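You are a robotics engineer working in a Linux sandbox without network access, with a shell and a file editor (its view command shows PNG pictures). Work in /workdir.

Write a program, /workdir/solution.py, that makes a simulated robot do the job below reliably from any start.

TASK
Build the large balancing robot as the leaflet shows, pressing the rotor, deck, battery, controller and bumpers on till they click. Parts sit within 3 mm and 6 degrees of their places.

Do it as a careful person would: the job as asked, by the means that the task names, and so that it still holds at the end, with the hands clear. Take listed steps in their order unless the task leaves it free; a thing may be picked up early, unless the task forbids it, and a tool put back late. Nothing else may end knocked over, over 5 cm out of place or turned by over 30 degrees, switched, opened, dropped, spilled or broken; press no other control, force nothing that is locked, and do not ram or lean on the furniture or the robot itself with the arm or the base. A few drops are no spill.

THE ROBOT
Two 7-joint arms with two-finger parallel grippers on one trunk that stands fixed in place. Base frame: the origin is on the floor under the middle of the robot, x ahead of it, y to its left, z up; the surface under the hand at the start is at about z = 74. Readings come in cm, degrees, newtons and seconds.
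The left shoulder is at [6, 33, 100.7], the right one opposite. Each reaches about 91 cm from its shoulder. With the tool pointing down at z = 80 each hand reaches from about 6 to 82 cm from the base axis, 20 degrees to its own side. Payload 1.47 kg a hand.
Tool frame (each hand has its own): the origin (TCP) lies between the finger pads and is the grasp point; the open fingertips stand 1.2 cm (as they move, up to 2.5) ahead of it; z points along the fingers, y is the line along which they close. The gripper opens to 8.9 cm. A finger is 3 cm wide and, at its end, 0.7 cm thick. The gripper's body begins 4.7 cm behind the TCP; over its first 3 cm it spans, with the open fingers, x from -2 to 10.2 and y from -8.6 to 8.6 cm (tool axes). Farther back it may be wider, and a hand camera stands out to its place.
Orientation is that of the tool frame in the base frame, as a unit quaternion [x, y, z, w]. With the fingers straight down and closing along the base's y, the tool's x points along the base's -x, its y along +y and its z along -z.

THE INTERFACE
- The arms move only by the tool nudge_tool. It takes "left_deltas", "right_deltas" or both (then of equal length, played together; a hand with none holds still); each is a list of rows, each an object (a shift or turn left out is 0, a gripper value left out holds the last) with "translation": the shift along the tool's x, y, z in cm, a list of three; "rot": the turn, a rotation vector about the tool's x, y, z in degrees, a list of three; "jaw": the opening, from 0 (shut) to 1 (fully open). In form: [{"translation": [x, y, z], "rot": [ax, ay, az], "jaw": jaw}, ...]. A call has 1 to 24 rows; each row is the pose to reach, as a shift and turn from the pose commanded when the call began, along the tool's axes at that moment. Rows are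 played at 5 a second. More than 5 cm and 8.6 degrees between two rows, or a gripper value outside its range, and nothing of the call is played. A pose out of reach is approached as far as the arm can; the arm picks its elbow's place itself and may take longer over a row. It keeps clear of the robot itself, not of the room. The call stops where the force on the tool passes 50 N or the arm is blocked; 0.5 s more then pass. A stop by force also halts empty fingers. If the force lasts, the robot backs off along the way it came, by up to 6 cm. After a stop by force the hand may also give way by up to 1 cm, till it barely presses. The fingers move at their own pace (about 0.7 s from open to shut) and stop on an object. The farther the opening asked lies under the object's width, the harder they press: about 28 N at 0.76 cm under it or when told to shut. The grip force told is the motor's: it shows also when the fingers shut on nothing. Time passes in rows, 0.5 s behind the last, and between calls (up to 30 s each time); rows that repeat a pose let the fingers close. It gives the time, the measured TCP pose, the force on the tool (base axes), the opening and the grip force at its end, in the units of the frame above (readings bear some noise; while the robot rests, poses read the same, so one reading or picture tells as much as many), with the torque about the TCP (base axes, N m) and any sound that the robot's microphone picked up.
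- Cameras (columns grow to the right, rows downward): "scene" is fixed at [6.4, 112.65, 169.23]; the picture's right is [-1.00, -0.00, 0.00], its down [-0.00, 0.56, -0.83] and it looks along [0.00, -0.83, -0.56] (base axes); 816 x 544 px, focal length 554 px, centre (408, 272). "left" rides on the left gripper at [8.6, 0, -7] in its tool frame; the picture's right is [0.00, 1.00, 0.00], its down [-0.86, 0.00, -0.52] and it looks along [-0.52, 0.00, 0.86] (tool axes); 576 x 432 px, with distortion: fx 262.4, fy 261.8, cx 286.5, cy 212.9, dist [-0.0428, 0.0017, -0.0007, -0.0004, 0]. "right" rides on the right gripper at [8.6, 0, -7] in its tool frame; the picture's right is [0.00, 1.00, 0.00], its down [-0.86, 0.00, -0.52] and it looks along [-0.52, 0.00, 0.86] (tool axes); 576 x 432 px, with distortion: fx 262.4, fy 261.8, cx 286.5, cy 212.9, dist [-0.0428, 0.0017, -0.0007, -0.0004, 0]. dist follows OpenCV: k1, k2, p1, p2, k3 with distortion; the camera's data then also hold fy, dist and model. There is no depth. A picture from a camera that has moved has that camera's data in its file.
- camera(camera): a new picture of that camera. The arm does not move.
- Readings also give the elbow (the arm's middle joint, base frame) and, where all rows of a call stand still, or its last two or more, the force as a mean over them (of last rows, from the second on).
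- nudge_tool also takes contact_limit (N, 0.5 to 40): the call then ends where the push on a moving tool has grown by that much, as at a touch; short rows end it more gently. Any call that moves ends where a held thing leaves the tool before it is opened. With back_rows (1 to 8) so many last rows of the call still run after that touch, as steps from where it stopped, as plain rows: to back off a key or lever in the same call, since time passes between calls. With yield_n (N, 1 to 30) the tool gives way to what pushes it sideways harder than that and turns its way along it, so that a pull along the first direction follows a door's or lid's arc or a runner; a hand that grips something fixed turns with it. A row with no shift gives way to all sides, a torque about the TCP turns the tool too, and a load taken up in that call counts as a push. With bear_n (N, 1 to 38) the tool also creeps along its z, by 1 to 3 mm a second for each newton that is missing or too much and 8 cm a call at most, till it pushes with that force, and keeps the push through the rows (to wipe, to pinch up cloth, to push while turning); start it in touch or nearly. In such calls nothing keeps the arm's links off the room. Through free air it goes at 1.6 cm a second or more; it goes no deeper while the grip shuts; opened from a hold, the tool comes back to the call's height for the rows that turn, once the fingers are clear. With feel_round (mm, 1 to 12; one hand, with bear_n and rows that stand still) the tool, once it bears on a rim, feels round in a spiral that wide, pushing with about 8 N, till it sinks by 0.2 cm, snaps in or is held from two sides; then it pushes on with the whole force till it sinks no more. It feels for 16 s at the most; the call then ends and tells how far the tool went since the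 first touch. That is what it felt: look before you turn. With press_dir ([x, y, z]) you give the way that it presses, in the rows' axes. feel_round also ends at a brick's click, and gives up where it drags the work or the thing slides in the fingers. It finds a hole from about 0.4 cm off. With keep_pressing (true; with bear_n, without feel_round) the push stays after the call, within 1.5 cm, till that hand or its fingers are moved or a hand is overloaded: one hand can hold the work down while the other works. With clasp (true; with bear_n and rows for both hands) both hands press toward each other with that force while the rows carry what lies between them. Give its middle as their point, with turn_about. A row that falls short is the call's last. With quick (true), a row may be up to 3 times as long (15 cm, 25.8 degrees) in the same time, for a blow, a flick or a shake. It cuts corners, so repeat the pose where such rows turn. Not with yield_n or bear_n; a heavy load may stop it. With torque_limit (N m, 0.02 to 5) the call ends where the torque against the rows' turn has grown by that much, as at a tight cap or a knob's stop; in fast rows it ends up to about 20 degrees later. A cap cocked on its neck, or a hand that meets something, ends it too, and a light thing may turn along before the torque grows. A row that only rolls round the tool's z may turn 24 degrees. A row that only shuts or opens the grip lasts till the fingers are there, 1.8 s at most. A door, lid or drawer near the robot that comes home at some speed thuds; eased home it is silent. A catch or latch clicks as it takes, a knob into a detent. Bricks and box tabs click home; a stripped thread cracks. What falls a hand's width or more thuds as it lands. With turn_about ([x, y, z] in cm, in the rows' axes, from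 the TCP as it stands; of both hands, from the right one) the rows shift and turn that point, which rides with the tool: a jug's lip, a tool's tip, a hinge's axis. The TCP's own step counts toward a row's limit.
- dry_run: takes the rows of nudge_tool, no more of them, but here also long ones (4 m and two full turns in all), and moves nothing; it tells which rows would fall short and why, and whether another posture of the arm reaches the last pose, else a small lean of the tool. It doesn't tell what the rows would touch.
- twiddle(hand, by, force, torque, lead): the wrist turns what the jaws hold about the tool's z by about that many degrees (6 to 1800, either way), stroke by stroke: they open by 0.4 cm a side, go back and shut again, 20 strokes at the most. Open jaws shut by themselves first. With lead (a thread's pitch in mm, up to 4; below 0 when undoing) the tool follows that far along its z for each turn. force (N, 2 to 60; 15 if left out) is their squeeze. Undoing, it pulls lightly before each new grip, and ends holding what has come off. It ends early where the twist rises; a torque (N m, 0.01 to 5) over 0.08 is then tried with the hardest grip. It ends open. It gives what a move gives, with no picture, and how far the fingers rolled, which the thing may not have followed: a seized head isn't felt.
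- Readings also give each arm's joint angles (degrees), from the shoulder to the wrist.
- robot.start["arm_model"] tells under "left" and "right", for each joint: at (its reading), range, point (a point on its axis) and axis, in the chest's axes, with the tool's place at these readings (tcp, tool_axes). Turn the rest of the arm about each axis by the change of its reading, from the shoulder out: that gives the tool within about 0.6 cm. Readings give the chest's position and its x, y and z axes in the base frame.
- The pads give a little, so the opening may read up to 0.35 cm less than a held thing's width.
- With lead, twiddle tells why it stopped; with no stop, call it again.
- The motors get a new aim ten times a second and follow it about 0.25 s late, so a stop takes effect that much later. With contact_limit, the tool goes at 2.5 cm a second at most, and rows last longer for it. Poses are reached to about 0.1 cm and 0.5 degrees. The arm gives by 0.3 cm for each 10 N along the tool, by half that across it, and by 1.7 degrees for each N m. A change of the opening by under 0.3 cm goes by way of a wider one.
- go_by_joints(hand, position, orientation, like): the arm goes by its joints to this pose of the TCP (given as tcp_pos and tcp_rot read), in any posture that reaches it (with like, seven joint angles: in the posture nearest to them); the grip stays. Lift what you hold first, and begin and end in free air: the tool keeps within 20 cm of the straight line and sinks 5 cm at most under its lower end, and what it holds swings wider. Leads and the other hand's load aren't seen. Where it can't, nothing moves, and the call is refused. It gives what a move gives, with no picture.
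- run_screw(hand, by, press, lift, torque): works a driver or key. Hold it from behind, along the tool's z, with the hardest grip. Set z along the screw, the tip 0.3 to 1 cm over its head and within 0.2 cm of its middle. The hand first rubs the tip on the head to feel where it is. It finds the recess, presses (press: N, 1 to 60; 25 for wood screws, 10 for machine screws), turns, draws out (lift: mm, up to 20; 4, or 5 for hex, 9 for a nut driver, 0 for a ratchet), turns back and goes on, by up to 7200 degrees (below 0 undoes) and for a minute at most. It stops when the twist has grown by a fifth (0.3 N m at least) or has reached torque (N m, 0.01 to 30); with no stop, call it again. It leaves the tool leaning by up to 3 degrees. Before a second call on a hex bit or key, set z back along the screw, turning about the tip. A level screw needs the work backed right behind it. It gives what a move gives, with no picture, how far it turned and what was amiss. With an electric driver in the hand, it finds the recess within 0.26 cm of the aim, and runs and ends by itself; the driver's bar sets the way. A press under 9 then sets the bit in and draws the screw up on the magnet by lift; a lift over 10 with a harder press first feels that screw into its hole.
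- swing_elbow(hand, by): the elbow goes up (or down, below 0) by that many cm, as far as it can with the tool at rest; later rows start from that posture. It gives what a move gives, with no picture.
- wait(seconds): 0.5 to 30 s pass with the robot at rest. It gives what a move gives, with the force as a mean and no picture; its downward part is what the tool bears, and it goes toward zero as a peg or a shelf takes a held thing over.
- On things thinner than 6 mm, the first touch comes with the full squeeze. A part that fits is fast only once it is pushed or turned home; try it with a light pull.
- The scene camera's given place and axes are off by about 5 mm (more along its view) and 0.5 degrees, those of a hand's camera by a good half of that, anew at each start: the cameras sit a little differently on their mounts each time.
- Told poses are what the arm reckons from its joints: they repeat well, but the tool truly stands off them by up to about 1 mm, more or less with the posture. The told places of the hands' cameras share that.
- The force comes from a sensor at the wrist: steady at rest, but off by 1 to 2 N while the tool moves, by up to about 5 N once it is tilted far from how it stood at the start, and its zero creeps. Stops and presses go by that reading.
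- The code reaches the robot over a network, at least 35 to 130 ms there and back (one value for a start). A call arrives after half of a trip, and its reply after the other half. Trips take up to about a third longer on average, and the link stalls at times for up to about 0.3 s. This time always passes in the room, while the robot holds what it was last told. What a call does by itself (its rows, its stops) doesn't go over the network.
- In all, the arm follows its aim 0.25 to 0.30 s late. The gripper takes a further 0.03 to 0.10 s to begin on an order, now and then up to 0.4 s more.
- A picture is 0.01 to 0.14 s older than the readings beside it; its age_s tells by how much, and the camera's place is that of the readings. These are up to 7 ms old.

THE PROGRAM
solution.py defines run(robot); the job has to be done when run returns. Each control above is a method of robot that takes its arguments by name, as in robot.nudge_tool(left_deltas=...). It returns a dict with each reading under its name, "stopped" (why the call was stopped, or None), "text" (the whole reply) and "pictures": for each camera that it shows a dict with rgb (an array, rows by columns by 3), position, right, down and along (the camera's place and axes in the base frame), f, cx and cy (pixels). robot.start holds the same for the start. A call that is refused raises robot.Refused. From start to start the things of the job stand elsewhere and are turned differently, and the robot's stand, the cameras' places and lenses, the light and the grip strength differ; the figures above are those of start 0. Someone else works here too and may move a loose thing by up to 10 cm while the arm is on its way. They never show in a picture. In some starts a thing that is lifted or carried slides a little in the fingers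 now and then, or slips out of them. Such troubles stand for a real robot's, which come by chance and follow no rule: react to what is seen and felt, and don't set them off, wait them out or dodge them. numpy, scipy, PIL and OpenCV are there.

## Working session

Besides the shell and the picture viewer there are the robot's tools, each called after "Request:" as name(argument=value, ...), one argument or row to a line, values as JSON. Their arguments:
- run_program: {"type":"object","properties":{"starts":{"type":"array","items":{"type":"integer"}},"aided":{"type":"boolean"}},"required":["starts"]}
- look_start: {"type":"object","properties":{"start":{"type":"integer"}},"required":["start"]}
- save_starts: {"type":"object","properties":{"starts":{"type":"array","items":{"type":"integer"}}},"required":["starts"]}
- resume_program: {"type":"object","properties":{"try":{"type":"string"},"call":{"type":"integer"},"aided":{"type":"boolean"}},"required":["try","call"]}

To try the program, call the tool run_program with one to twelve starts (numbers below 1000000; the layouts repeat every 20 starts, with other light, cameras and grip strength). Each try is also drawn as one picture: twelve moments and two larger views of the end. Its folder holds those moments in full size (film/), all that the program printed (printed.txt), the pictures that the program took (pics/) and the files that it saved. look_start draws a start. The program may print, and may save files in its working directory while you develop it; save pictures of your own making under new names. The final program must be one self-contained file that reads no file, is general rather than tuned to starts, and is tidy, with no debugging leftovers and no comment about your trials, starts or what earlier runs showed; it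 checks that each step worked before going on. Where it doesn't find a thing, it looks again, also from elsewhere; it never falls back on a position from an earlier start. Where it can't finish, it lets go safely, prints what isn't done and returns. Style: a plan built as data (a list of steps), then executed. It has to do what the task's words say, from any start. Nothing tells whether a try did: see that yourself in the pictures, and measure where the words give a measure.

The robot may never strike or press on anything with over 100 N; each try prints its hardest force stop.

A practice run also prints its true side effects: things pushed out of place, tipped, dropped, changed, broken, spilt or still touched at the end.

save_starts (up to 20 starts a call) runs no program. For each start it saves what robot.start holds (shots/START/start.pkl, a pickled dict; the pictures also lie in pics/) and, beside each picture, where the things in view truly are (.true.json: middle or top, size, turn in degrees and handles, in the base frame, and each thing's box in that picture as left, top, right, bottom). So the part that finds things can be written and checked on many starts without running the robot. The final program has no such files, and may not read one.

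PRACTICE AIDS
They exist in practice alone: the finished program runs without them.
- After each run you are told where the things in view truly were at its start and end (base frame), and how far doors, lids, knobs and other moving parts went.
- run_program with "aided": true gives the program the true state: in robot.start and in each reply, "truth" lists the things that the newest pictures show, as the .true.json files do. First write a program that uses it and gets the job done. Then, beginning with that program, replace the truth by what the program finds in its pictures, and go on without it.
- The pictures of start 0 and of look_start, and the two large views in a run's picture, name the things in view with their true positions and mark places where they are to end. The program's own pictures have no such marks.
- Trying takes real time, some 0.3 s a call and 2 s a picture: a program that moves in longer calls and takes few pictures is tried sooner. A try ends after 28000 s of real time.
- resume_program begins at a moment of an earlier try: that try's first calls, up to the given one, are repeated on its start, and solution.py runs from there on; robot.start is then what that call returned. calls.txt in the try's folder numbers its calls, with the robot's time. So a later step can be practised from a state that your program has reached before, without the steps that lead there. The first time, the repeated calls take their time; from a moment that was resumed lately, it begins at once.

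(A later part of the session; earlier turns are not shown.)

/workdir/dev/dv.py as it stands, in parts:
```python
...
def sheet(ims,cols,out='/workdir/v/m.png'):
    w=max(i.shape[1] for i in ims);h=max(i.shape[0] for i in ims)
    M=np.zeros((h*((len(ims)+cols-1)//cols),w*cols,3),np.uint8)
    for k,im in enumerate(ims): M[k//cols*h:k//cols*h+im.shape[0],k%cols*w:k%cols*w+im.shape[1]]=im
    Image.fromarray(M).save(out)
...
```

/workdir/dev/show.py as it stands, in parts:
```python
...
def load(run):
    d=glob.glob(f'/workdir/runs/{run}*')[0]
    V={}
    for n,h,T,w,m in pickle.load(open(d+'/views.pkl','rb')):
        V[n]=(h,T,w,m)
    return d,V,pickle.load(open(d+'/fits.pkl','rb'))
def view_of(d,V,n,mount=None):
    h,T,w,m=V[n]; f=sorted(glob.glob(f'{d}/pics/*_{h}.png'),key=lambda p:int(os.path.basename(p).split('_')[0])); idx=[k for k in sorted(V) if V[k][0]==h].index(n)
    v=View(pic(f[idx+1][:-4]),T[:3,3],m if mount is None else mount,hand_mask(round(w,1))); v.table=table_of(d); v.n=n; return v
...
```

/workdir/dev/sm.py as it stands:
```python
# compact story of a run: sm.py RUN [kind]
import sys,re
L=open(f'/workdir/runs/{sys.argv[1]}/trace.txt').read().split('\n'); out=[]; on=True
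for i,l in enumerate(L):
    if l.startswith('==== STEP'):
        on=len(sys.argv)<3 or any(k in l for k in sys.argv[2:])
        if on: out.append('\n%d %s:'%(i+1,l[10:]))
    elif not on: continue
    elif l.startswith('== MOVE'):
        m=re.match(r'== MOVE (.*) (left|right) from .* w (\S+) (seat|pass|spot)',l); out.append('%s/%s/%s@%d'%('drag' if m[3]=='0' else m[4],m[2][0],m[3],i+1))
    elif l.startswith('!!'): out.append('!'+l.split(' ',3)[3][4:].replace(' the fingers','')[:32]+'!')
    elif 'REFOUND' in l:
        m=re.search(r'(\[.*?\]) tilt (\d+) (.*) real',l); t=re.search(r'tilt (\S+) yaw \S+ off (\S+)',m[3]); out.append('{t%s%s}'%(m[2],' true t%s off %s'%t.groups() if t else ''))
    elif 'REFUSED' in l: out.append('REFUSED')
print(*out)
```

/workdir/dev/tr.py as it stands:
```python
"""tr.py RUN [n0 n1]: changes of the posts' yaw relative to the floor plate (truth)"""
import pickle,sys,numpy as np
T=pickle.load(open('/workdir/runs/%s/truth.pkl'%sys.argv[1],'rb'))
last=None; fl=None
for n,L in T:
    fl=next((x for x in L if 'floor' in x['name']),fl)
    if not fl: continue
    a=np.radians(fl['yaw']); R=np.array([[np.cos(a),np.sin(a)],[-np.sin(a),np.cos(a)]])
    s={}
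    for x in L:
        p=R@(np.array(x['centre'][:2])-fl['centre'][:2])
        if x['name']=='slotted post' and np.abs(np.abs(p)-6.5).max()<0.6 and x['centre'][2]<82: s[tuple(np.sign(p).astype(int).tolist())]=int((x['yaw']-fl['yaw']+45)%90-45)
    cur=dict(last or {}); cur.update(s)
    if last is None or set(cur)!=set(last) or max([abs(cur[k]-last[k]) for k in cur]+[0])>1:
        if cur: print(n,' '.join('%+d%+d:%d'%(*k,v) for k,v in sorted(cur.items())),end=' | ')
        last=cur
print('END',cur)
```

```bash
cd /workdir; for r in 62 72 76; do echo "=== $r"; python dev/sm.py 030_start$r | cut -c1-620 ; done; sed -n 835,862p runs/030_start63/trace.txt | cut -c1-420
```

```text
=== 62

52 rotor None: seat/r/2.0@53 
77 deck ('carry', 0.94): seat/l/3.95@78 !deck left! {t0 true t0 off 0.03} seat/l/3.95@122 !deck left! {t17 true t16 off 0.04} spot/l/3.95@171 seat/l/3.95@191 
217 battery ('lift', 4.6): seat/r/2.0@218 !battery left! {t0 true t0 off 0.07} seat/r/2.0@267 
292 controller ('carry', 0.74): spot/r/4.2@293 !controller left! {t3 true t0 off 0.27} seat/r/4.2@342 
368 post None: seat/l/1.6@369 
403 post ('carry', 0.44): seat/l/1.6@404 !post left! {t0 true t0 off 0.07} seat/l/1.6@449 
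478 post None: seat/l/1.6@479 
509 post ('carry', 0.66): seat/l/1.6@510 !post left! {t90 true t90 off 0.57} pass/l/1.6@556 !fingers landed on something at t! {t90 true t90 off 0.67} pass/l/1.6@593 !fingers landed on something at t! {t90 true t90 off 0.63} pass/l/1.6@630 seat/r/1.59@657 
678 drive face ('carry', 0.06): seat/l/0.3@679 !drive face left! {t90 true t90 off 0.05} pass/l/1.2@724 REFUSED seat/r/0.29@754 
780 drive face ('lift', 1.4): seat/l/0.3@781 !drive face left! {t29 true t29 off 0.09} seat/l/0.3@826 !fingers landed on something at t! {t30 true t29 off 0.09} seat/l/0.3@863 !fingers missed the drive face! {t62 true t63 off 0.06} pass/l/1.2@903 seat/r/0.29@930 REFUSED 
961 plain face None: seat/l/0.3@962 !fingers missed the plain face! {t1 true t2 off 0.06} seat/l/0.3@1003 !fingers missed the plain face! {t1 true t2 off 0.06} seat/l/0.3@1042 !fingers missed the plain face! {t2 true t0 off 0.37} 
1176 plain face ('carry', 0.69): seat/l/0.3@1177 !plain face is not where it was! {t1 true t0 off 0.05} seat/l/0.3@1210 !fingers landed on something at t! {t0 true t0 off 0.03} seat/l/0.3@1247 !fingers landed on something at t! {t0 true t0 off 0.05} seat/l/0.3@1284 !fingers landed on something at t! {t1 true t0 off 0.05} seat/l/0.3@1321 !fingers landed on something at t! {t1 true t0 off 0.04} seat/l/0.3@1358 !fingers landed on something at t! {t1 true t0 off 0.04} seat/l/0.3@1395 !fingers landed on something at t! {t1 true t0 off 0.02} seat/l/0.3@1432 !fingers landed on something at t! {t0 true t0 off 0.04} seat/
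1635 top ('carry', 0.44): seat/r/2.5@1708 !top left! {t6 true t6 off 0.26} seat/l/2.5@1758 
1787 bumper None: seat/r/2.19@1788 
1813 bumper None: seat/r/2.19@1814 
1838 bumper None: seat/r/2.19@1839 
1864 bumper None: seat/r/2.19@1865
=== 72
spot/l/3.58@52 
74 rotor ('lift', 6.1): seat/r/2.0@75 !rotor left! {t0 true t0 off 0.06} seat/r/2.0@123 
147 deck ('lift', 3.7): seat/r/3.95@148 !deck left! {t0 true t0 off 0.04} seat/r/3.95@198 
225 battery ('carry', 0.68): seat/l/2.0@226 !battery left! {t90 true t90 off 105.21} 
322 controller ('carry', 0.25): seat/r/4.2@323 !controller left! {t0 true t0 off 0.04} seat/r/4.2@371 
398 post None: seat/l/1.6@399 
432 post ('carry', 0.36): seat/l/1.6@433 !post left! {t90 true t90 off 0.80} pass/l/1.6@477 seat/r/1.6@504 
539 post None: seat/l/1.6@540 
571 post None: seat/l/1.6@572 
602 drive face None: seat/l/0.3@603 
640 drive face ('carry', 0.09): seat/l/0.3@641 !drive face left! {t59 true t59 off 0.08} pass/l/1.2@686 seat/r/0.28@713 REFUSED REFUSED !right arm did not get where it w! pass/r/0.28@720 seat/l/0.28@736 REFUSED 
767 plain face ('carry', 0.28): seat/l/0.3@768 !plain face left! {t7 true t173 off 0.08} pass/l/0.3@813 seat/r/0.28@840 
867 plain face ('carry', 0.79): seat/l/0.3@868 !plain face left! {t0 true t90 off 23.49} 
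990 top ('carry', 0.8): seat/r/2.5@1055 !top left! {t171 true t9 off 1.38} pass/r/1.62@1100 !fingers missed the top! pass/r/1.6@1130 !fingers missed the top! pass/r/1.6@1148 !fingers missed the top! pass/r/1.6@1167 !fingers missed the top! pass/r/1.6@1186 !fingers missed the top! pass/r/1.6@1205 !fingers missed the top! pass/r/1.6@1224 !fingers missed the top! pass/r/1.6@1243 !fingers missed the top! pass/r/1.6@1262 !fingers missed the top! pass/r/1.6@1281 !fingers missed the top! pass/r/1.6@1300 !fingers missed the top!
=== 76

52 rotor ('carry', 0.78): seat/l/2.0@53 !rotor left! {t10 true t9 off 0.08} seat/l/2.0@102 
126 deck ('carry', 0.49): seat/r/3.95@127 !deck left! {t0 true t0 off 0.06} seat/l/3.95@178 
204 battery None: seat/r/2.0@205 
231 controller ('lift', 2.5): seat/r/4.2@232 !controller left! {t133 true t133 off 0.20} spot/r/4.2@280 !controller may not stand upright! {t70 true t71 off 0.18} spot/r/4.2@331 !controller may not stand upright! {t71 true t71 off 0.15} spot/r/4.2@382 !controller may not stand upright! {t0 true t0 off 0.11} seat/r/4.2@434 
460 post ('carry', 0.29): seat/l/1.6@461 !post left! {t90 true t90 off 0.77} pass/l/1.6@508 seat/r/1.59@535 
554 post None: seat/l/1.6@555 
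591 post None: seat/l/1.6@592 !post does not seem to sit in its! {t0 true t0 off 0.10} 
649 post ('carry', 0.1): seat/l/1.6@650 !post left! {t21 true t22 off 0.19} spot/l/1.6@695 seat/l/1.6@714 !post does not seem to sit in its! {t0 true t0 off 0.12} 
773 drive face ('lift', 7.0): seat/l/0.3@774 !drive face left! {t29 true t29 off 1.32} pass/l/7.55@818 !fingers missed the drive face! {t30 true t30 off 0.13} pass/l/1.2@857 !drive face left! {t90 true t90 off 0.09} pass/l/1.2@898 seat/r/0.27@925 
952 drive face None: seat/l/0.3@953 
992 plain face None: seat/l/0.3@993 
1031 plain face ('lift', 2.1): seat/l/0.3@1032 !plain face does not go into its ! {t0 true t0 off 0.17} seat/l/0.33@1151 !plain face does not go into its ! {t0 true t0 off 0.18} seat/l/0.33@1257 !plain face does not go into its ! {t0 true t0 off 0.17} seat/l/0.33@1363 !plain face does not go into its ! {t0 true t0 off 0.20} seat/l/0.33@1470 !plain face does not go into its ! {t0 true t0 off 0.18} seat/l/0.33@1576 !plain face does not go into its ! {t0 true t0 off 0.20} seat/l/0.33@1681 !plain face does not go into its ! {t0 true t0 off 0.19} seat/l/0.33@1787 !plain face does not go into its ! {t0 true t0 off 0.18
2318 top ('carry', 0.13): seat/r/2.5@2375 !top left! {t0 true t0 off 0.20} seat/l/2.5@2422 
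2451 bumper None: seat/r/2.19@2452 
2477 bumper None: seat/l/2.19@2478 
2503 bumper ('lift', 8.9): seat/r/2.19@2504 !bumper left! {t90 true t85 off 0.08} spot/r/2.19@2546 !bumper may not stand upright! {t0 true t0 off 0.15} seat/l/2.19@2592 
2617 bumper None: seat/r/2.19@2618
==== STEP bumper None
== MOVE bumper right from (53.78 -39.77 74.00 | -141.82 0.00 0.00) grip (-0.00 0.00 2.65 | 120.00 0.00 180.00) w 2.19 seat (-6.50 6.50 13.98 | 30.00 0.00 0.00) real 1921
  #586 r t=1250 n=5 [ -0.05  -0.09 -13.11] -> [56.37, -3.35, 109.1] F [0.2, 0.8, -0.5] w 2.99
  #587 r t=1252 joints -> [53.86, -39.68, 109.06] [-6  1 -2 95  0 83 14] Fz 0.4 w 2.99
  #588 r t=1254 n=3 [0. 0. 0.] jaw 3.0 -> [53.77, -39.82, 109.09] F [0.1, 0.2, 0.1] w 2.99
  #589 r t=1266 n=16 [-0.   0.  28.2] {'lim': 6} -> [53.76, -39.8, 80.88] F [0.4, 0.4, 0.4] w 2.99
  #590 r look
     fit bumper x1 v1 share 0.83 (53.63 -39.82 73.99 | -141.82 0.00 0.00) moved [ 0.15 -0.06 -0.01 -0.    0.   -0.  ]
  #591 r t=1267 n=3 [-0.13  0.1   1.51] {'lim': 6} -> [53.6, -39.84, 79.42] F [0.2, 0.5, 0.1] w 2.99
  #592 r t=1269 n=4 [-0.    0.    2.17] {'lim': 5} -> [53.67, -39.86, 77.26] F [0.4, 0.6, -0.1] w 2.99
  #593 r t=1271 n=5 [0.  0.  0.6] {'lim': 4} -> [53.62, -39.88, 76.57] F [0.3, 0.3, 0.1] w 2.99
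  #594 r t=1272 n=3 [0. 0. 0.] jaw 0.0 -> [53.61, -39.86, 76.68] F [0.4, 0.5, 2.0] w 2.2
  #595 r t=1274 n=7 [ 0.   -0.   -3.04] {'lim': 15} -> [53.62, -39.82, 79.63] F [0.1, 0.4, 0.1] w 2.2
  #596 r t=1276 n=9 [ -0.01  -0.   -29.62] -> [53.6, -39.85, 109.36] F [0.0, 0.2, -0.4] w 2.2
  #597 REFUSED go_by_joints {'hand': 'right', 'position': [58.542818754200944, 9.34160168563473, 109.29774448040772], 'orientation': [0.9025838182972382, 0.4305130556110752, 0.000884300624148492, -0.0004217923654992622], 'like': it found no way there; nothing moved
  #598 r t=1277 n=1 [ 0. -0. -0.] -> [53.61, -39.85, 109.33] F [-0.1, 0.4, 0.4] w 2.2
  #599 REFUSED go_by_joints {'hand': 'right', 'position': [58.542818754200944, 9.34160168563473, 109.29823052505394], 'orientation': [0.9025842514910261, 0.43051326223518865, 5.539256456917878e-17, 2.6425936658108913e-17], 'like it found no way there; nothing moved
!!  Setback the right arm did not get where it was sent
== MOVE bumper right from (53.61 -39.85 106.64 | -141.90 0.02 -0.01) grip (0.00 -0.00 2.69 | 120.00 -0.11 180.00) w 2.2 seat (-6.50 6.50 13.98 | 90.00 0.00 0.00) real 1955
  #600 REFUSED go_by_joints {'hand': 'right', 'position': [58.54283386497385, 9.341599292397746, 109.29774448040772], 'orientation': [0.5664039878846284, 0.8241271519686728, 0.0005549306223453979, -0.0008074332157189378], 'like' it found no way there; nothing moved
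  #601 r t=1278 n=1 [0. 0. 0.] -> [53.61, -39.85, 109.33] F [0.0, 0.3, 0.2] w 2.2
  #602 REFUSED go_by_joints {'hand': 'right', 'position': [58.54283386497385, 9.341599292397746, 109.29823052505394], 'orientation': [0.566404259729397, 0.8241275475072982, 3.4668803876710146e-17, 5.0553403851113744e-17], 'like' it found no way there; nothing moved
!!  Setback the right arm did not get where it was sent
== MOVE bumper right from (53.61 -39.85 106.64 | -141.90 0.02 -0.01) grip (0.00 -0.00 2.69 | 120.00 -0.11 180.00) w 2.2 seat (-6.50 6.50 13.98 | -90.00 0.00 0.00) real 1957
  #603 REFUSED go_by_joints {'hand': 'right', 'position': [58.542822899408996, 9.341627858261138, 109.29774448040772], 'orientation': [0.8241271519686728, -0.5664039878846284, 0.0008074332157189379, 0.0005549306223453977], 'like it found no way there; nothing moved
  #604 r t=1280 n=1 [0. 0. 0.] -> [53.61, -39.84, 109.33] F [0.0, 0.5, 0.1] w 2.2
  #605 REFUSED go_by_joints {'hand': 'right', 'position': [58.542822899408996, 9.341627858261138, 109.29823052505394], 'orientation': [0.8241275475072982, -0.566404259729397, 5.0482667210126186e-17, -3.467913153135349e-17], 'lik it found no way there; nothing moved
!!  Setback the right arm did not get where it was sent
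```

```bash
cd /workdir; F='grep -v -e look$ -e "  found" -e joints'; sed -n 961,1002p runs/030_start62/trace.txt | eval $F | cut -c1-200; echo ...; sed -n 1210,1284p runs/030_start62/trace.txt | eval $F | cut -c1-200;
```

```text
==== STEP plain face None
== MOVE plain face left from (38.36 33.49 75.14 | -78.61 0.02 -0.01) grip (0.00 -0.00 10.94 | -0.00 0.00 180.00) w 0.3 seat (0.00 -6.50 1.58 | 180.00 0.00 0.00) real 2299
  #672 l t=1450 n=3 [0. 0. 0.] jaw 1.1 -> [38.37, 33.48, 93.41] F [0.3, -0.1, 0.2] w 1.04
  #673 l t=1451 n=1 [ 0.   -0.    0.74] {'lim': 6} -> [38.4, 33.47, 92.72] F [0.5, -0.1, 0.5] w 1.04
     fit face rack x1 v1 share 0.94 (46.88 35.28 73.94 | -78.74 0.02 -0.01) moved [-0.08  0.31 -0.    0.   -0.   -0.12]
     fit plain face x1 v1 share 0.66 (38.36 33.59 75.14 | -77.43 0.03 -0.84) moved [ 0.   -0.29 -0.   -0.84 -0.    1.31]
  #675 l t=1452 n=3 [-0.1  -0.25  1.51] {'lim': 6} -> [38.58, 33.66, 91.14] F [0.7, 0.4, 0.5] w 1.04
  #676 l t=1455 n=6 [-0.    0.    4.49] {'lim': 5} -> [38.5, 33.63, 86.66] F [0.5, 0.5, 0.5] w 1.04
  #677 l t=1457 n=5 [ 0.  -0.   0.6] {'lim': 4} -> [38.63, 33.64, 86.26] F [3.1, 0.4, 0.3] w 1.07 CONTACT row 5 
  #678 l t=1463 n=3 [0. 0. 0.] jaw 0.0 -> [38.51, 33.61, 86.27] F [0.1, -0.4, 0.5] w 0.64
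  #679 l t=1465 n=3 [0. 0. 0.] jaw 1.1 -> [38.53, 33.61, 86.27] F [0.4, 0.0, 0.3] w 1.13
  #680 l t=1466 n=5 [ 0.   -0.   -7.59] -> [38.6, 33.67, 93.81] F [0.4, 0.2, -0.1] w 1.13
!!  Setback the fingers missed the plain face
  #682 l t=1470 n=3 [0. 0. 0.] jaw 8.9 -> [38.46, 33.63, 104.02] F [0.4, 0.1, -0.1] w 8.87
  LOCATE plain face share 0.49 (38.46 33.57 87.83 | -76.56 0.64 177.35) middle [38.18 33.57 81.79] views [683, 685, 687, 689]
  LOCATE plain face share 0.52 (38.00 33.59 75.15 | 103.13 -0.33 1.31) middle [38.15 33.58 81.2 ] views [691, 693, 695, 697]
  REFOUND plain face (38.00 33.59 75.15 | 103.13 -0.33 1.31) [38.15 33.58 81.2 ] tilt 1 TRUE [38.2, 33.6, 81.2] tilt 2 yaw -77.0 off 0.06 real 2410
...
== MOVE plain face left from (37.76 33.50 75.14 | -75.69 0.38 0.77) grip (0.00 -0.00 10.94 | -0.00 0.00 180.00) w 0.3 seat (0.00 -6.50 1.58 | 180.00 0.00 0.00) real 2981
  #828 l t=1890 n=3 [0. 0. 0.] jaw 1.1 -> [37.59, 33.34, 93.12] F [0.6, 0.0, 0.5] w 1.04
  #829 l t=1891 n=1 [0.   0.01 0.41] {'lim': 6} -> [37.58, 33.34, 92.7] F [0.9, 0.4, 0.3] w 1.04
     fit plain face x1 v1 share 0.93 (37.77 33.41 75.16 | -75.91 1.30 0.83) moved [ 0.1  -0.01  0.02  0.06  0.91 -0.23]
  #831 l t=1893 n=3 [0.35 0.03 1.48] {'lim': 6} -> [37.61, 33.04, 91.2] F [0.6, 0.3, 0.4] w 1.04
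  #832 l t=1894 n=6 [ 0.   -0.    4.49] {'lim': 5} -> [37.7, 33.05, 89.79] F [0.8, -0.1, 1.7] w 1.04 CONTACT row 4 
  #833 l t=1895 n=2 [ 0. -0. -2.] -> [37.6, 32.99, 91.83] F [0.4, 0.2, 0.4] w 1.04
!!  Setback the fingers landed on something at the plain face
  #834 l t=1896 n=1 [-0.02  0.06 -1.33] -> [37.5, 32.97, 93.06] F [0.6, 0.8, 0.0] w 1.04
  #836 l t=1901 n=3 [0. 0. 0.] jaw 8.9 -> [37.76, 33.27, 104.01] F [0.3, 0.2, 0.6] w 8.84
  LOCATE plain face share 0.74 (39.15 27.60 81.15 | -132.27 -89.39 56.61) middle [37.66 33.46 81.18] views [837, 839, 841, 843]
  LOCATE plain face share 0.66 (39.20 27.55 81.22 | -149.91 -89.66 74.29) middle [37.7  33.41 81.23] views [845, 847, 849, 851]
  REFOUND plain face (37.73 33.42 75.18 | -75.62 0.09 0.33) [37.7  33.41 81.23] tilt 0 TRUE [37.7, 33.4, 81.2] tilt 0 yaw -76.0 off 0.03 real 3064
== MOVE plain face left from (37.73 33.42 75.18 | -75.62 0.09 0.33) grip (0.00 -0.00 10.94 | -0.00 0.00 180.00) w 0.3 seat (0.00 -6.50 1.58 | 180.00 0.00 0.00) real 3064
  #853 l t=1942 n=3 [0. 0. 0.] jaw 1.1 -> [37.64, 33.38, 93.03] F [0.4, 0.2, 0.2] w 1.16
  #854 l t=1943 n=1 [0.   0.   0.32] {'lim': 6} -> [37.67, 33.39, 92.7] F [0.6, 0.1, 0.6] w 1.16
     fit plain face x1 v1 share 0.91 (37.73 33.26 75.18 | -75.74 0.09 0.33) moved [ 0.15 -0.04  0.    0.   -0.   -0.11]
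  #856 l t=1945 n=3 [0.15 0.04 1.5 ] {'lim': 6} -> [37.66, 33.25, 91.21] F [0.3, 0.7, 0.7] w 1.16
  #857 l t=1946 n=6 [-0.    0.    4.49] {'lim': 5} -> [37.7, 33.22, 89.8] F [0.3, 0.5, 1.2] w 1.13 CONTACT row 3 
  #858 l t=1947 n=1 [ 0. -0. -2.] -> [37.61, 33.19, 91.83] F [0.5, 0.2, 0.7] w 1.13
!!  Setback the fingers landed on something at the plain face
  #859 l t=1948 n=1 [-0.01  0.08 -1.25] -> [37.55, 33.22, 92.99] F [0.9, 0.4, 0.3] w 1.13
  #861 l t=1952 n=3 [0. 0. 0.] jaw 8.9 -> [37.7, 33.21, 104.0] F [0.7, 0.6, 0.5] w 8.87
  LOCATE plain face share 0.75 (39.18 27.56 81.15 | -141.41 -89.32 65.70) middle [37.68 33.42 81.18] views [862, 864, 866, 868]
  LOCATE plain face share 0.64 (36.18 39.31 81.19 | -163.73 -89.53 -91.93) middle [37.68 33.45 81.19] views [870, 872, 874, 876]
  REFOUND plain face (37.73 33.46 75.14 | 104.34 -0.02 -0.47) [37.68 33.45 81.19] tilt 0 TRUE [37.7, 33.4, 81.2] tilt 0 yaw -76.0 off 0.05 real 3152
== MOVE plain face left from (37.73 33.46 75.14 | 104.34 -0.02 -0.47) grip (-0.00 0.00 10.94 | 180.00 0.00 180.00) w 0.3 seat (0.00 -6.50 1.58 | 0.00 0.00 0.00) real 3152
```

```bash
cd /workdir; F='grep -v -e look$ -e "  found"'; sed -n 1031,1150p runs/030_start76/trace.txt | eval $F | cut -c1-170 | head -75; python dev/tr.py 030_start76 | tail -12 | cut -c1-200
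```

```text
==== STEP plain face ('lift', 2.1)
== MOVE plain face left from (31.20 38.43 75.02 | -90.97 -0.02 0.16) grip (-0.00 0.00 10.94 | 180.00 0.00 180.00) w 0.3 seat (-6.50 0.00 1.58 | 90.00 0.00 0.00) real 2511
  #708 r t=1590 joints -> [31.96, -52.07, 105.97] [-35 -31  -1 130   0  80   0] Fz 0.5 w 8.88
  #709 l t=1592 joints -> [31.13, 38.44, 92.98] [-36 -46  21 159  17  66  62] Fz 0.9 w 1.08
  #710 l t=1594 n=3 [0. 0. 0.] jaw 1.1 -> [31.17, 38.4, 92.98] F [0.7, -0.5, 0.9] w 1.08
  #711 l t=1594 n=1 [ 0.   -0.    0.46] {'lim': 6} -> [31.15, 38.44, 92.58] F [0.3, -0.6, 1.0] w 1.08
     fit face rack x1 v1 share 0.79 (34.05 38.45 73.83 | -91.00 -0.01 0.16) moved [-0.07  0.05 -0.   -0.    0.   -0.03]
     fit plain face x1 v1 share 0.95 (31.28 38.50 75.01 | -91.16 -0.01 0.11) moved [-0.    0.03 -0.01 -0.05 -0.   -0.15]
  #713 l t=1596 n=3 [0.07 0.09 1.52] {'lim': 6} -> [31.22, 38.53, 91.04] F [0.4, -0.6, 1.0] w 1.08
  #714 l t=1598 n=6 [0.   0.   4.49] {'lim': 5} -> [31.26, 38.51, 86.57] F [0.5, -0.7, 1.1] w 1.08
  #715 l t=1600 n=6 [-0.  -0.   0.6] {'lim': 4} -> [31.24, 38.52, 85.99] F [0.5, -0.6, 1.0] w 1.08
  #716 l t=1602 n=3 [0. 0. 0.] jaw 0.0 -> [31.23, 38.53, 85.99] F [0.4, -0.4, 1.0] w 0.33
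  #717 l t=1604 n=7 [-0.    0.01 -3.04] {'lim': 15} -> [31.23, 38.49, 89.03] F [0.3, -0.7, 0.0] w 0.27
  #718 l t=1605 n=2 [-0.02 -0.02 -2.14] -> [31.2, 38.45, 91.17] F [0.3, -0.4, 0.2] w 0.27
** DROP plain face from (31.26 38.42 80.19 | -91.30 -0.01 0.33)
  #719 l t=1606 n=4 [0 0 0] jaw 1.0 -> [31.2, 38.45, 91.16] F [0.4, -0.5, 0.8] w 0.99
  #720 l t=1608 n=3 [0 0 0] jaw 0.0 -> [31.2, 38.45, 91.16] F [0.3, -0.5, 0.9] w 0.27
  #721 l t=1609 n=5 [ -0.08   0.05 -13.35] -> [31.15, 38.48, 104.54] F [0.5, -0.5, 0.2] w 0.27
  #722 l t=1612 joints -> [29.83, 9.52, 104.46] [ 43 -28   1 131   0  78 -45] Fz 0.3 w 0.27
  #723 r t=1614 n=3 [0. 0. 0.] jaw 8.9 -> [31.97, -52.04, 105.97] F [-0.2, 0.2, 0.7] w 8.88
  #724 r t=1617 joints -> [14.66, 0.86, 101.27] [  90  -39    0  151  -34   56 -103] Fz -0.3 w 8.88
     fit floor x12 v1 share 0.69 (36.33 9.62 73.86 | 0.61 -0.02 -0.07) moved [-0.06 -0.05 -0.14 -0.07 -0.02  0.19]
     fit floor x12 v1 share 0.73 (36.40 9.59 73.72 | 0.78 0.12 -0.15) moved [ 0.06 -0.03 -0.14 -0.07  0.13  0.16]
     hold False 3.9s shares [0.16 0.27]  vs gripped [-0.  0. -0.  0.  0.  0.] foot [0. 0. 0.]
  #727 l t=1625 n=7 [0.07 0.06 5.46] {'lim': 6} -> [29.91, 9.66, 101.04] F [0.5, 1.5, 1.3] w 0.27 CONTACT row 6 
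  #728 l t=1627 n=8 [-0.01 -0.   -3.  ] {'lim': 6} -> [29.87, 9.58, 104.08] F [0.4, -0.2, 0.4] w 0.27
     fit floor x12 v1 share 0.69 (36.36 9.63 73.87 | 0.61 -0.04 -0.08) moved [ 0.03  0.01 -0.13 -0.08 -0.04 -0.01]
     fit floor x12 v1 share 0.74 (36.41 9.58 73.72 | 0.77 0.09 -0.15) moved [ 0.05 -0.05 -0.15 -0.08  0.13  0.17]
     hold False 2.3s shares [0.14 0.26]  vs gripped [-0.  0. -0.  0.  0.  0.] foot [0. 0. 0.]
  #731 l t=1634 n=7 [0.13 0.07 5.01] {'lim': 6} -> [29.9, 9.57, 101.12] F [0.3, 1.0, 0.8] w 0.27 CONTACT row 5 
  #732 l t=1636 n=8 [-0.01 -0.   -3.  ] {'lim': 6} -> [29.79, 9.51, 104.13] F [0.3, 0.0, 0.4] w 0.27
     fit floor x12 v1 share 0.70 (36.33 9.64 73.84 | 0.61 -0.01 -0.06) moved [-0.03  0.   -0.16 -0.06 -0.01  0.01]
     fit floor x12 v1 share 0.74 (36.41 9.59 73.72 | 0.78 0.10 -0.15) moved [ 0.07 -0.05 -0.12 -0.08  0.12  0.17]
     hold False 3.5s shares [0.14 0.26]  vs gripped [-0.  0. -0.  0.  0.  0.] foot [0. 0. 0.]
  #735 l t=1644 n=7 [0.04 0.08 5.12] {'lim': 6} -> [29.75, 9.58, 101.12] F [0.3, 1.0, -1.8] w 0.27 CONTACT row 6 
  #736 l t=1646 n=8 [-0.01 -0.   -3.  ] {'lim': 6} -> [29.75, 9.47, 104.25] F [0.5, -0.5, 0.5] w 0.27
     fit floor x12 v1 share 0.69 (36.32 9.63 73.87 | 0.63 -0.02 -0.09) moved [-0.02 -0.01 -0.13 -0.09 -0.02  0.02]
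     fit floor x12 v1 share 0.74 (36.41 9.58 73.72 | 0.78 0.11 -0.16) moved [ 0.09 -0.04 -0.15 -0.07  0.14  0.15]
     hold False 3.4s shares [0.15 0.24]  vs gripped [-0.  0. -0.  0.  0.  0.] foot [0. 0. 0.]
  #739 l t=1654 n=7 [-0.07 -0.05  5.09] {'lim': 6} -> [29.84, 9.57, 101.12] F [0.5, 0.5, -0.6] w 0.27 CONTACT row 6 
  #740 l t=1656 n=8 [-0.01 -0.   -3.  ] {'lim': 6} -> [29.79, 9.54, 104.17] F [0.4, -0.3, 0.5] w 0.27
     fit floor x12 v1 share 0.69 (36.36 9.63 73.85 | 0.62 -0.03 -0.09) moved [ 0.05  0.   -0.15 -0.09 -0.03 -0.  ]
     fit floor x12 v1 share 0.74 (36.41 9.58 73.71 | 0.79 0.11 -0.16) moved [ 0.05 -0.05 -0.13 -0.07  0.13  0.17]
     hold False 3.3s shares [0.14 0.24]  vs gripped [-0.  0. -0.  0.  0.  0.] foot [0. 0. 0.]
  #743 l t=1664 n=7 [ 0.16 -0.01  5.11] {'lim': 6} -> [29.83, 9.52, 101.22] F [0.4, 0.4, 1.7] w 0.27 CONTACT row 5 
  #744 l t=1666 n=8 [ 0.01 -0.   -3.  ] {'lim': 6} -> [29.76, 9.47, 104.24] F [0.2, -0.4, 0.3] w 0.27
     fit floor x12 v1 share 0.68 (36.33 9.62 73.86 | 0.62 -0.02 -0.10) moved [-0.04 -0.01 -0.14 -0.1  -0.02  0.  ]
     fit floor x12 v1 share 0.73 (36.40 9.58 73.72 | 0.79 0.11 -0.15) moved [ 0.08 -0.04 -0.14 -0.04  0.13  0.17]
     hold False 2.3s shares [0.15 0.27]  vs gripped [-0.  0. -0.  0.  0.  0.] foot [0. 0. 0.]
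  #747 l t=1672 n=7 [-0.05  0.11  5.2 ] {'lim': 6} -> [29.79, 9.53, 101.21] F [0.2, 0.7, 0.8] w 0.27 CONTACT row 5 
  #748 l t=1674 n=8 [ 0.01 -0.   -3.  ] {'lim': 6} -> [29.73, 9.48, 104.31] F [0.2, -0.2, 0.5] w 0.27
     fit floor x12 v1 share 0.69 (36.34 9.63 73.87 | 0.62 -0.03 -0.08) moved [ 0.01  0.02 -0.13 -0.08 -0.03 -0.01]
     fit floor x12 v1 share 0.74 (36.41 9.58 73.72 | 0.79 0.10 -0.15) moved [ 0.07 -0.05 -0.15 -0.07  0.13  0.17]
     hold False 2.6s shares [0.16 0.24]  vs gripped [-0.  0. -0.  0.  0.  0.] foot [0. 0. 0.]
  #751 l t=1681 n=7 [-0.05 -0.14  5.18] {'lim': 6} -> [29.9, 9.59, 101.08] F [0.5, 2.2, -2.4] w 0.27 CONTACT row 6 
  #752 l t=1683 n=7 [-0.02  0.01 -3.  ] {'lim': 6} -> [29.78, 9.48, 104.28] F [0.2, 0.0, 0.5] w 0.27
     fit floor x12 v1 share 0.70 (36.35 9.60 73.85 | 0.61 -0.03 -0.12) moved [ 0.01 -0.03 -0.15 -0.12 -0.03 -0.  ]
     fit floor x12 v1 share 0.74 (36.41 9.58 73.72 | 0.79 0.10 -0.17) moved [ 0.06 -0.02 -0.13 -0.05  0.13  0.18]
     hold False 3.1s shares [0.16 0.25]  vs gripped [-0.  0. -0.  0.  0.  0.] foot [0. 0. 0.]
  #755 l t=1687 n=1 [-0.27 -0.07  0.  ] {'lim': 6} -> [29.85, 9.76, 104.21] F [0.0, 0.1, 0.2] w 0.27
  #756 l t=1689 n=7 [0.01 0.01 5.27] {'lim': 6} -> [29.87, 9.73, 102.21] F [0.2, -0.1, 0.7] w 0.27 CONTACT row 5 
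  #757 l t=1691 n=7 [-0.01 -0.   -3.  ] {'lim': 6} -> [29.84, 9.77, 105.19] F [0.1, 0.0, 0.4] w 0.27
     fit floor x12 v1 share 0.74 (36.32 9.61 73.86 | 0.67 -0.02 -0.08) moved [-0.03  0.   -0.14 -0.08 -0.02  0.06]
     fit floor x12 v1 share 0.73 (36.41 9.59 73.72 | 0.80 0.11 -0.14) moved [ 0.08 -0.02 -0.15 -0.06  0.13  0.13]
     hold False 2.0s shares [0.11 0.2 ]  vs gripped [-0.  0. -0.  0.  0.  0.] foot [0. 0. 0.]
  #760 l t=1696 n=1 [ 0.43  0.05 -0.  ] {'lim': 6} -> [29.77, 9.38, 105.15] F [0.2, 0.0, 0.6] w 0.27
  #761 l t=1698 n=8 [0.01 0.01 6.18] {'lim': 6} -> [29.85, 9.36, 101.3] F [0.3, 0.6, 1.2] w 0.27 CONTACT row 6 
  #762 l t=1700 n=8 [ 0. -0. -3.] {'lim': 6} -> [29.81, 9.38, 104.37] F [0.2, -0.2, 0.3] w 0.27
     fit floor x12 v1 share 0.70 (36.37 9.62 73.86 | 0.65 -0.03 -0.12) moved [ 0.04  0.01 -0.14 -0.12 -0.03 -0.02]
     fit floor x12 v1 share 0.73 (36.41 9.58 73.72 | 0.80 0.10 -0.17) moved [ 0.04 -0.04 -0.14 -0.05  0.13  0.15]
     hold False 2.2s shares [0.15 0.25]  vs gripped [-0.  0. -0.  0.  0.  0.] foot [0. 0. 0.]
  #765 l t=1705 n=1 [-0.18  0.19 -0.  ] {'lim': 6} -> [29.57, 9.58, 104.32] F [0.3, 0.0, 0.5] w 0.27
  #766 l t=1708 n=7 [0.01 0.01 5.28] {'lim': 6} -> [29.6, 9.53, 100.94] F [0.1, -0.3, 1.4] w 0.33 CONTACT row 6 
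  #767 l t=1710 n=7 [-0.02 -0.01 -3.  ] {'lim': 6} -> [29.59, 9.58, 103.93] F [0.2, -0.1, 0.2] w 0.27
     fit floor x12 v1 share 0.69 (36.34 9.63 73.86 | 0.58 -0.05 -0.14) moved [-0.02  0.01 -0.14 -0.14 -0.05 -0.07]
375 +1-1:0 | 402 +1-1:0 +1+1:0 | 423 -1+1:0 +1-1:0 +1+1:0 | 482 -1+1:0 +1-1:0 +1+1:-4 | 483 -1+1:0 +1-1:0 +1+1:-2 | 509 -1-1:-1 -1+1:0 +1-1:0 +1+1:-2 | 651 -1-1:-1 -1+1:0 +1-1:6 +1+1:-6 | 701 -1-1:3 -
```

```bash
cd /workdir/dev; python - <<'E'
from show import *
d,V,F=load('030_start76')
ims=[]
for n in (725,726):
    v=view_of(d,V,n); ims.append(cv2.resize(np.clip(v.image*1.2,0,255).astype(np.uint8)[::-1,::-1],None,fx=1.4,fy=1.4))
d,V,F=load('030_start62')
for n in (830,845):
    v=view_of(d,V,n); ims.append(cv2.resize(np.clip(v.image*1.2,0,255).astype(np.uint8)[::-1,::-1],None,fx=1.4,fy=1.4))
sheet(ims,2)
T=pickle.load(open('/workdir/runs/030_start76/truth.pkl','rb'))
for n,L in T:
    if n in (725,726): print(n,[ (t['centre'],t['yaw'],t['tilt'],t['foot_top_z']) for t in L if t['name']=='plain face'])
T=pickle.load(open('/workdir/runs/030_start62/truth.pkl','rb'))
for n,L in T:
    if n in (674,830,): print(n,[ (t['name'],t['centre'],t['yaw'],t['tilt'],t['foot_top_z']) for t in L if 'face' in t['name']])
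E
```

```text
725 [([36.5, 3.2, 81.6], -179.0, 0, [75.6, 87.7]), ([29.9, 8.5, 95.7], 91.0, 13, [88.4, 102.9])]
726 [([36.5, 3.2, 81.6], -179.0, 0, [75.6, 87.7]), ([29.9, 8.5, 95.7], 91.0, 13, [88.4, 102.9])]
674 [('plain face', [38.6, 33.6, 81.2], -79.0, 2, [75.2, 87.3]), ('plain face', [39.3, 33.6, 81.2], -79.0, 6, [75.2, 87.3]), ('blue drive face', [30.7, 9.5, 81.6], 42.0, 0, [75.6, 87.7]), ('blue drive face', [30.2, 1.3, 81.6], 43.0, 90, [75.6, 87.7])]
830 [('plain face', [37.7, 33.4, 81.2], -76.0, 0, [75.2, 87.3]), ('plain face', [38.5, 33.4, 81.2], -76.0, 2, [75.2, 87.3]), ('blue drive face', [30.7, 9.5, 81.6], 42.0, 0, [75.6, 87.7]), ('blue drive face', [30.2, 1.3, 81.6], 43.0, 90, [75.6, 87.7])]
```

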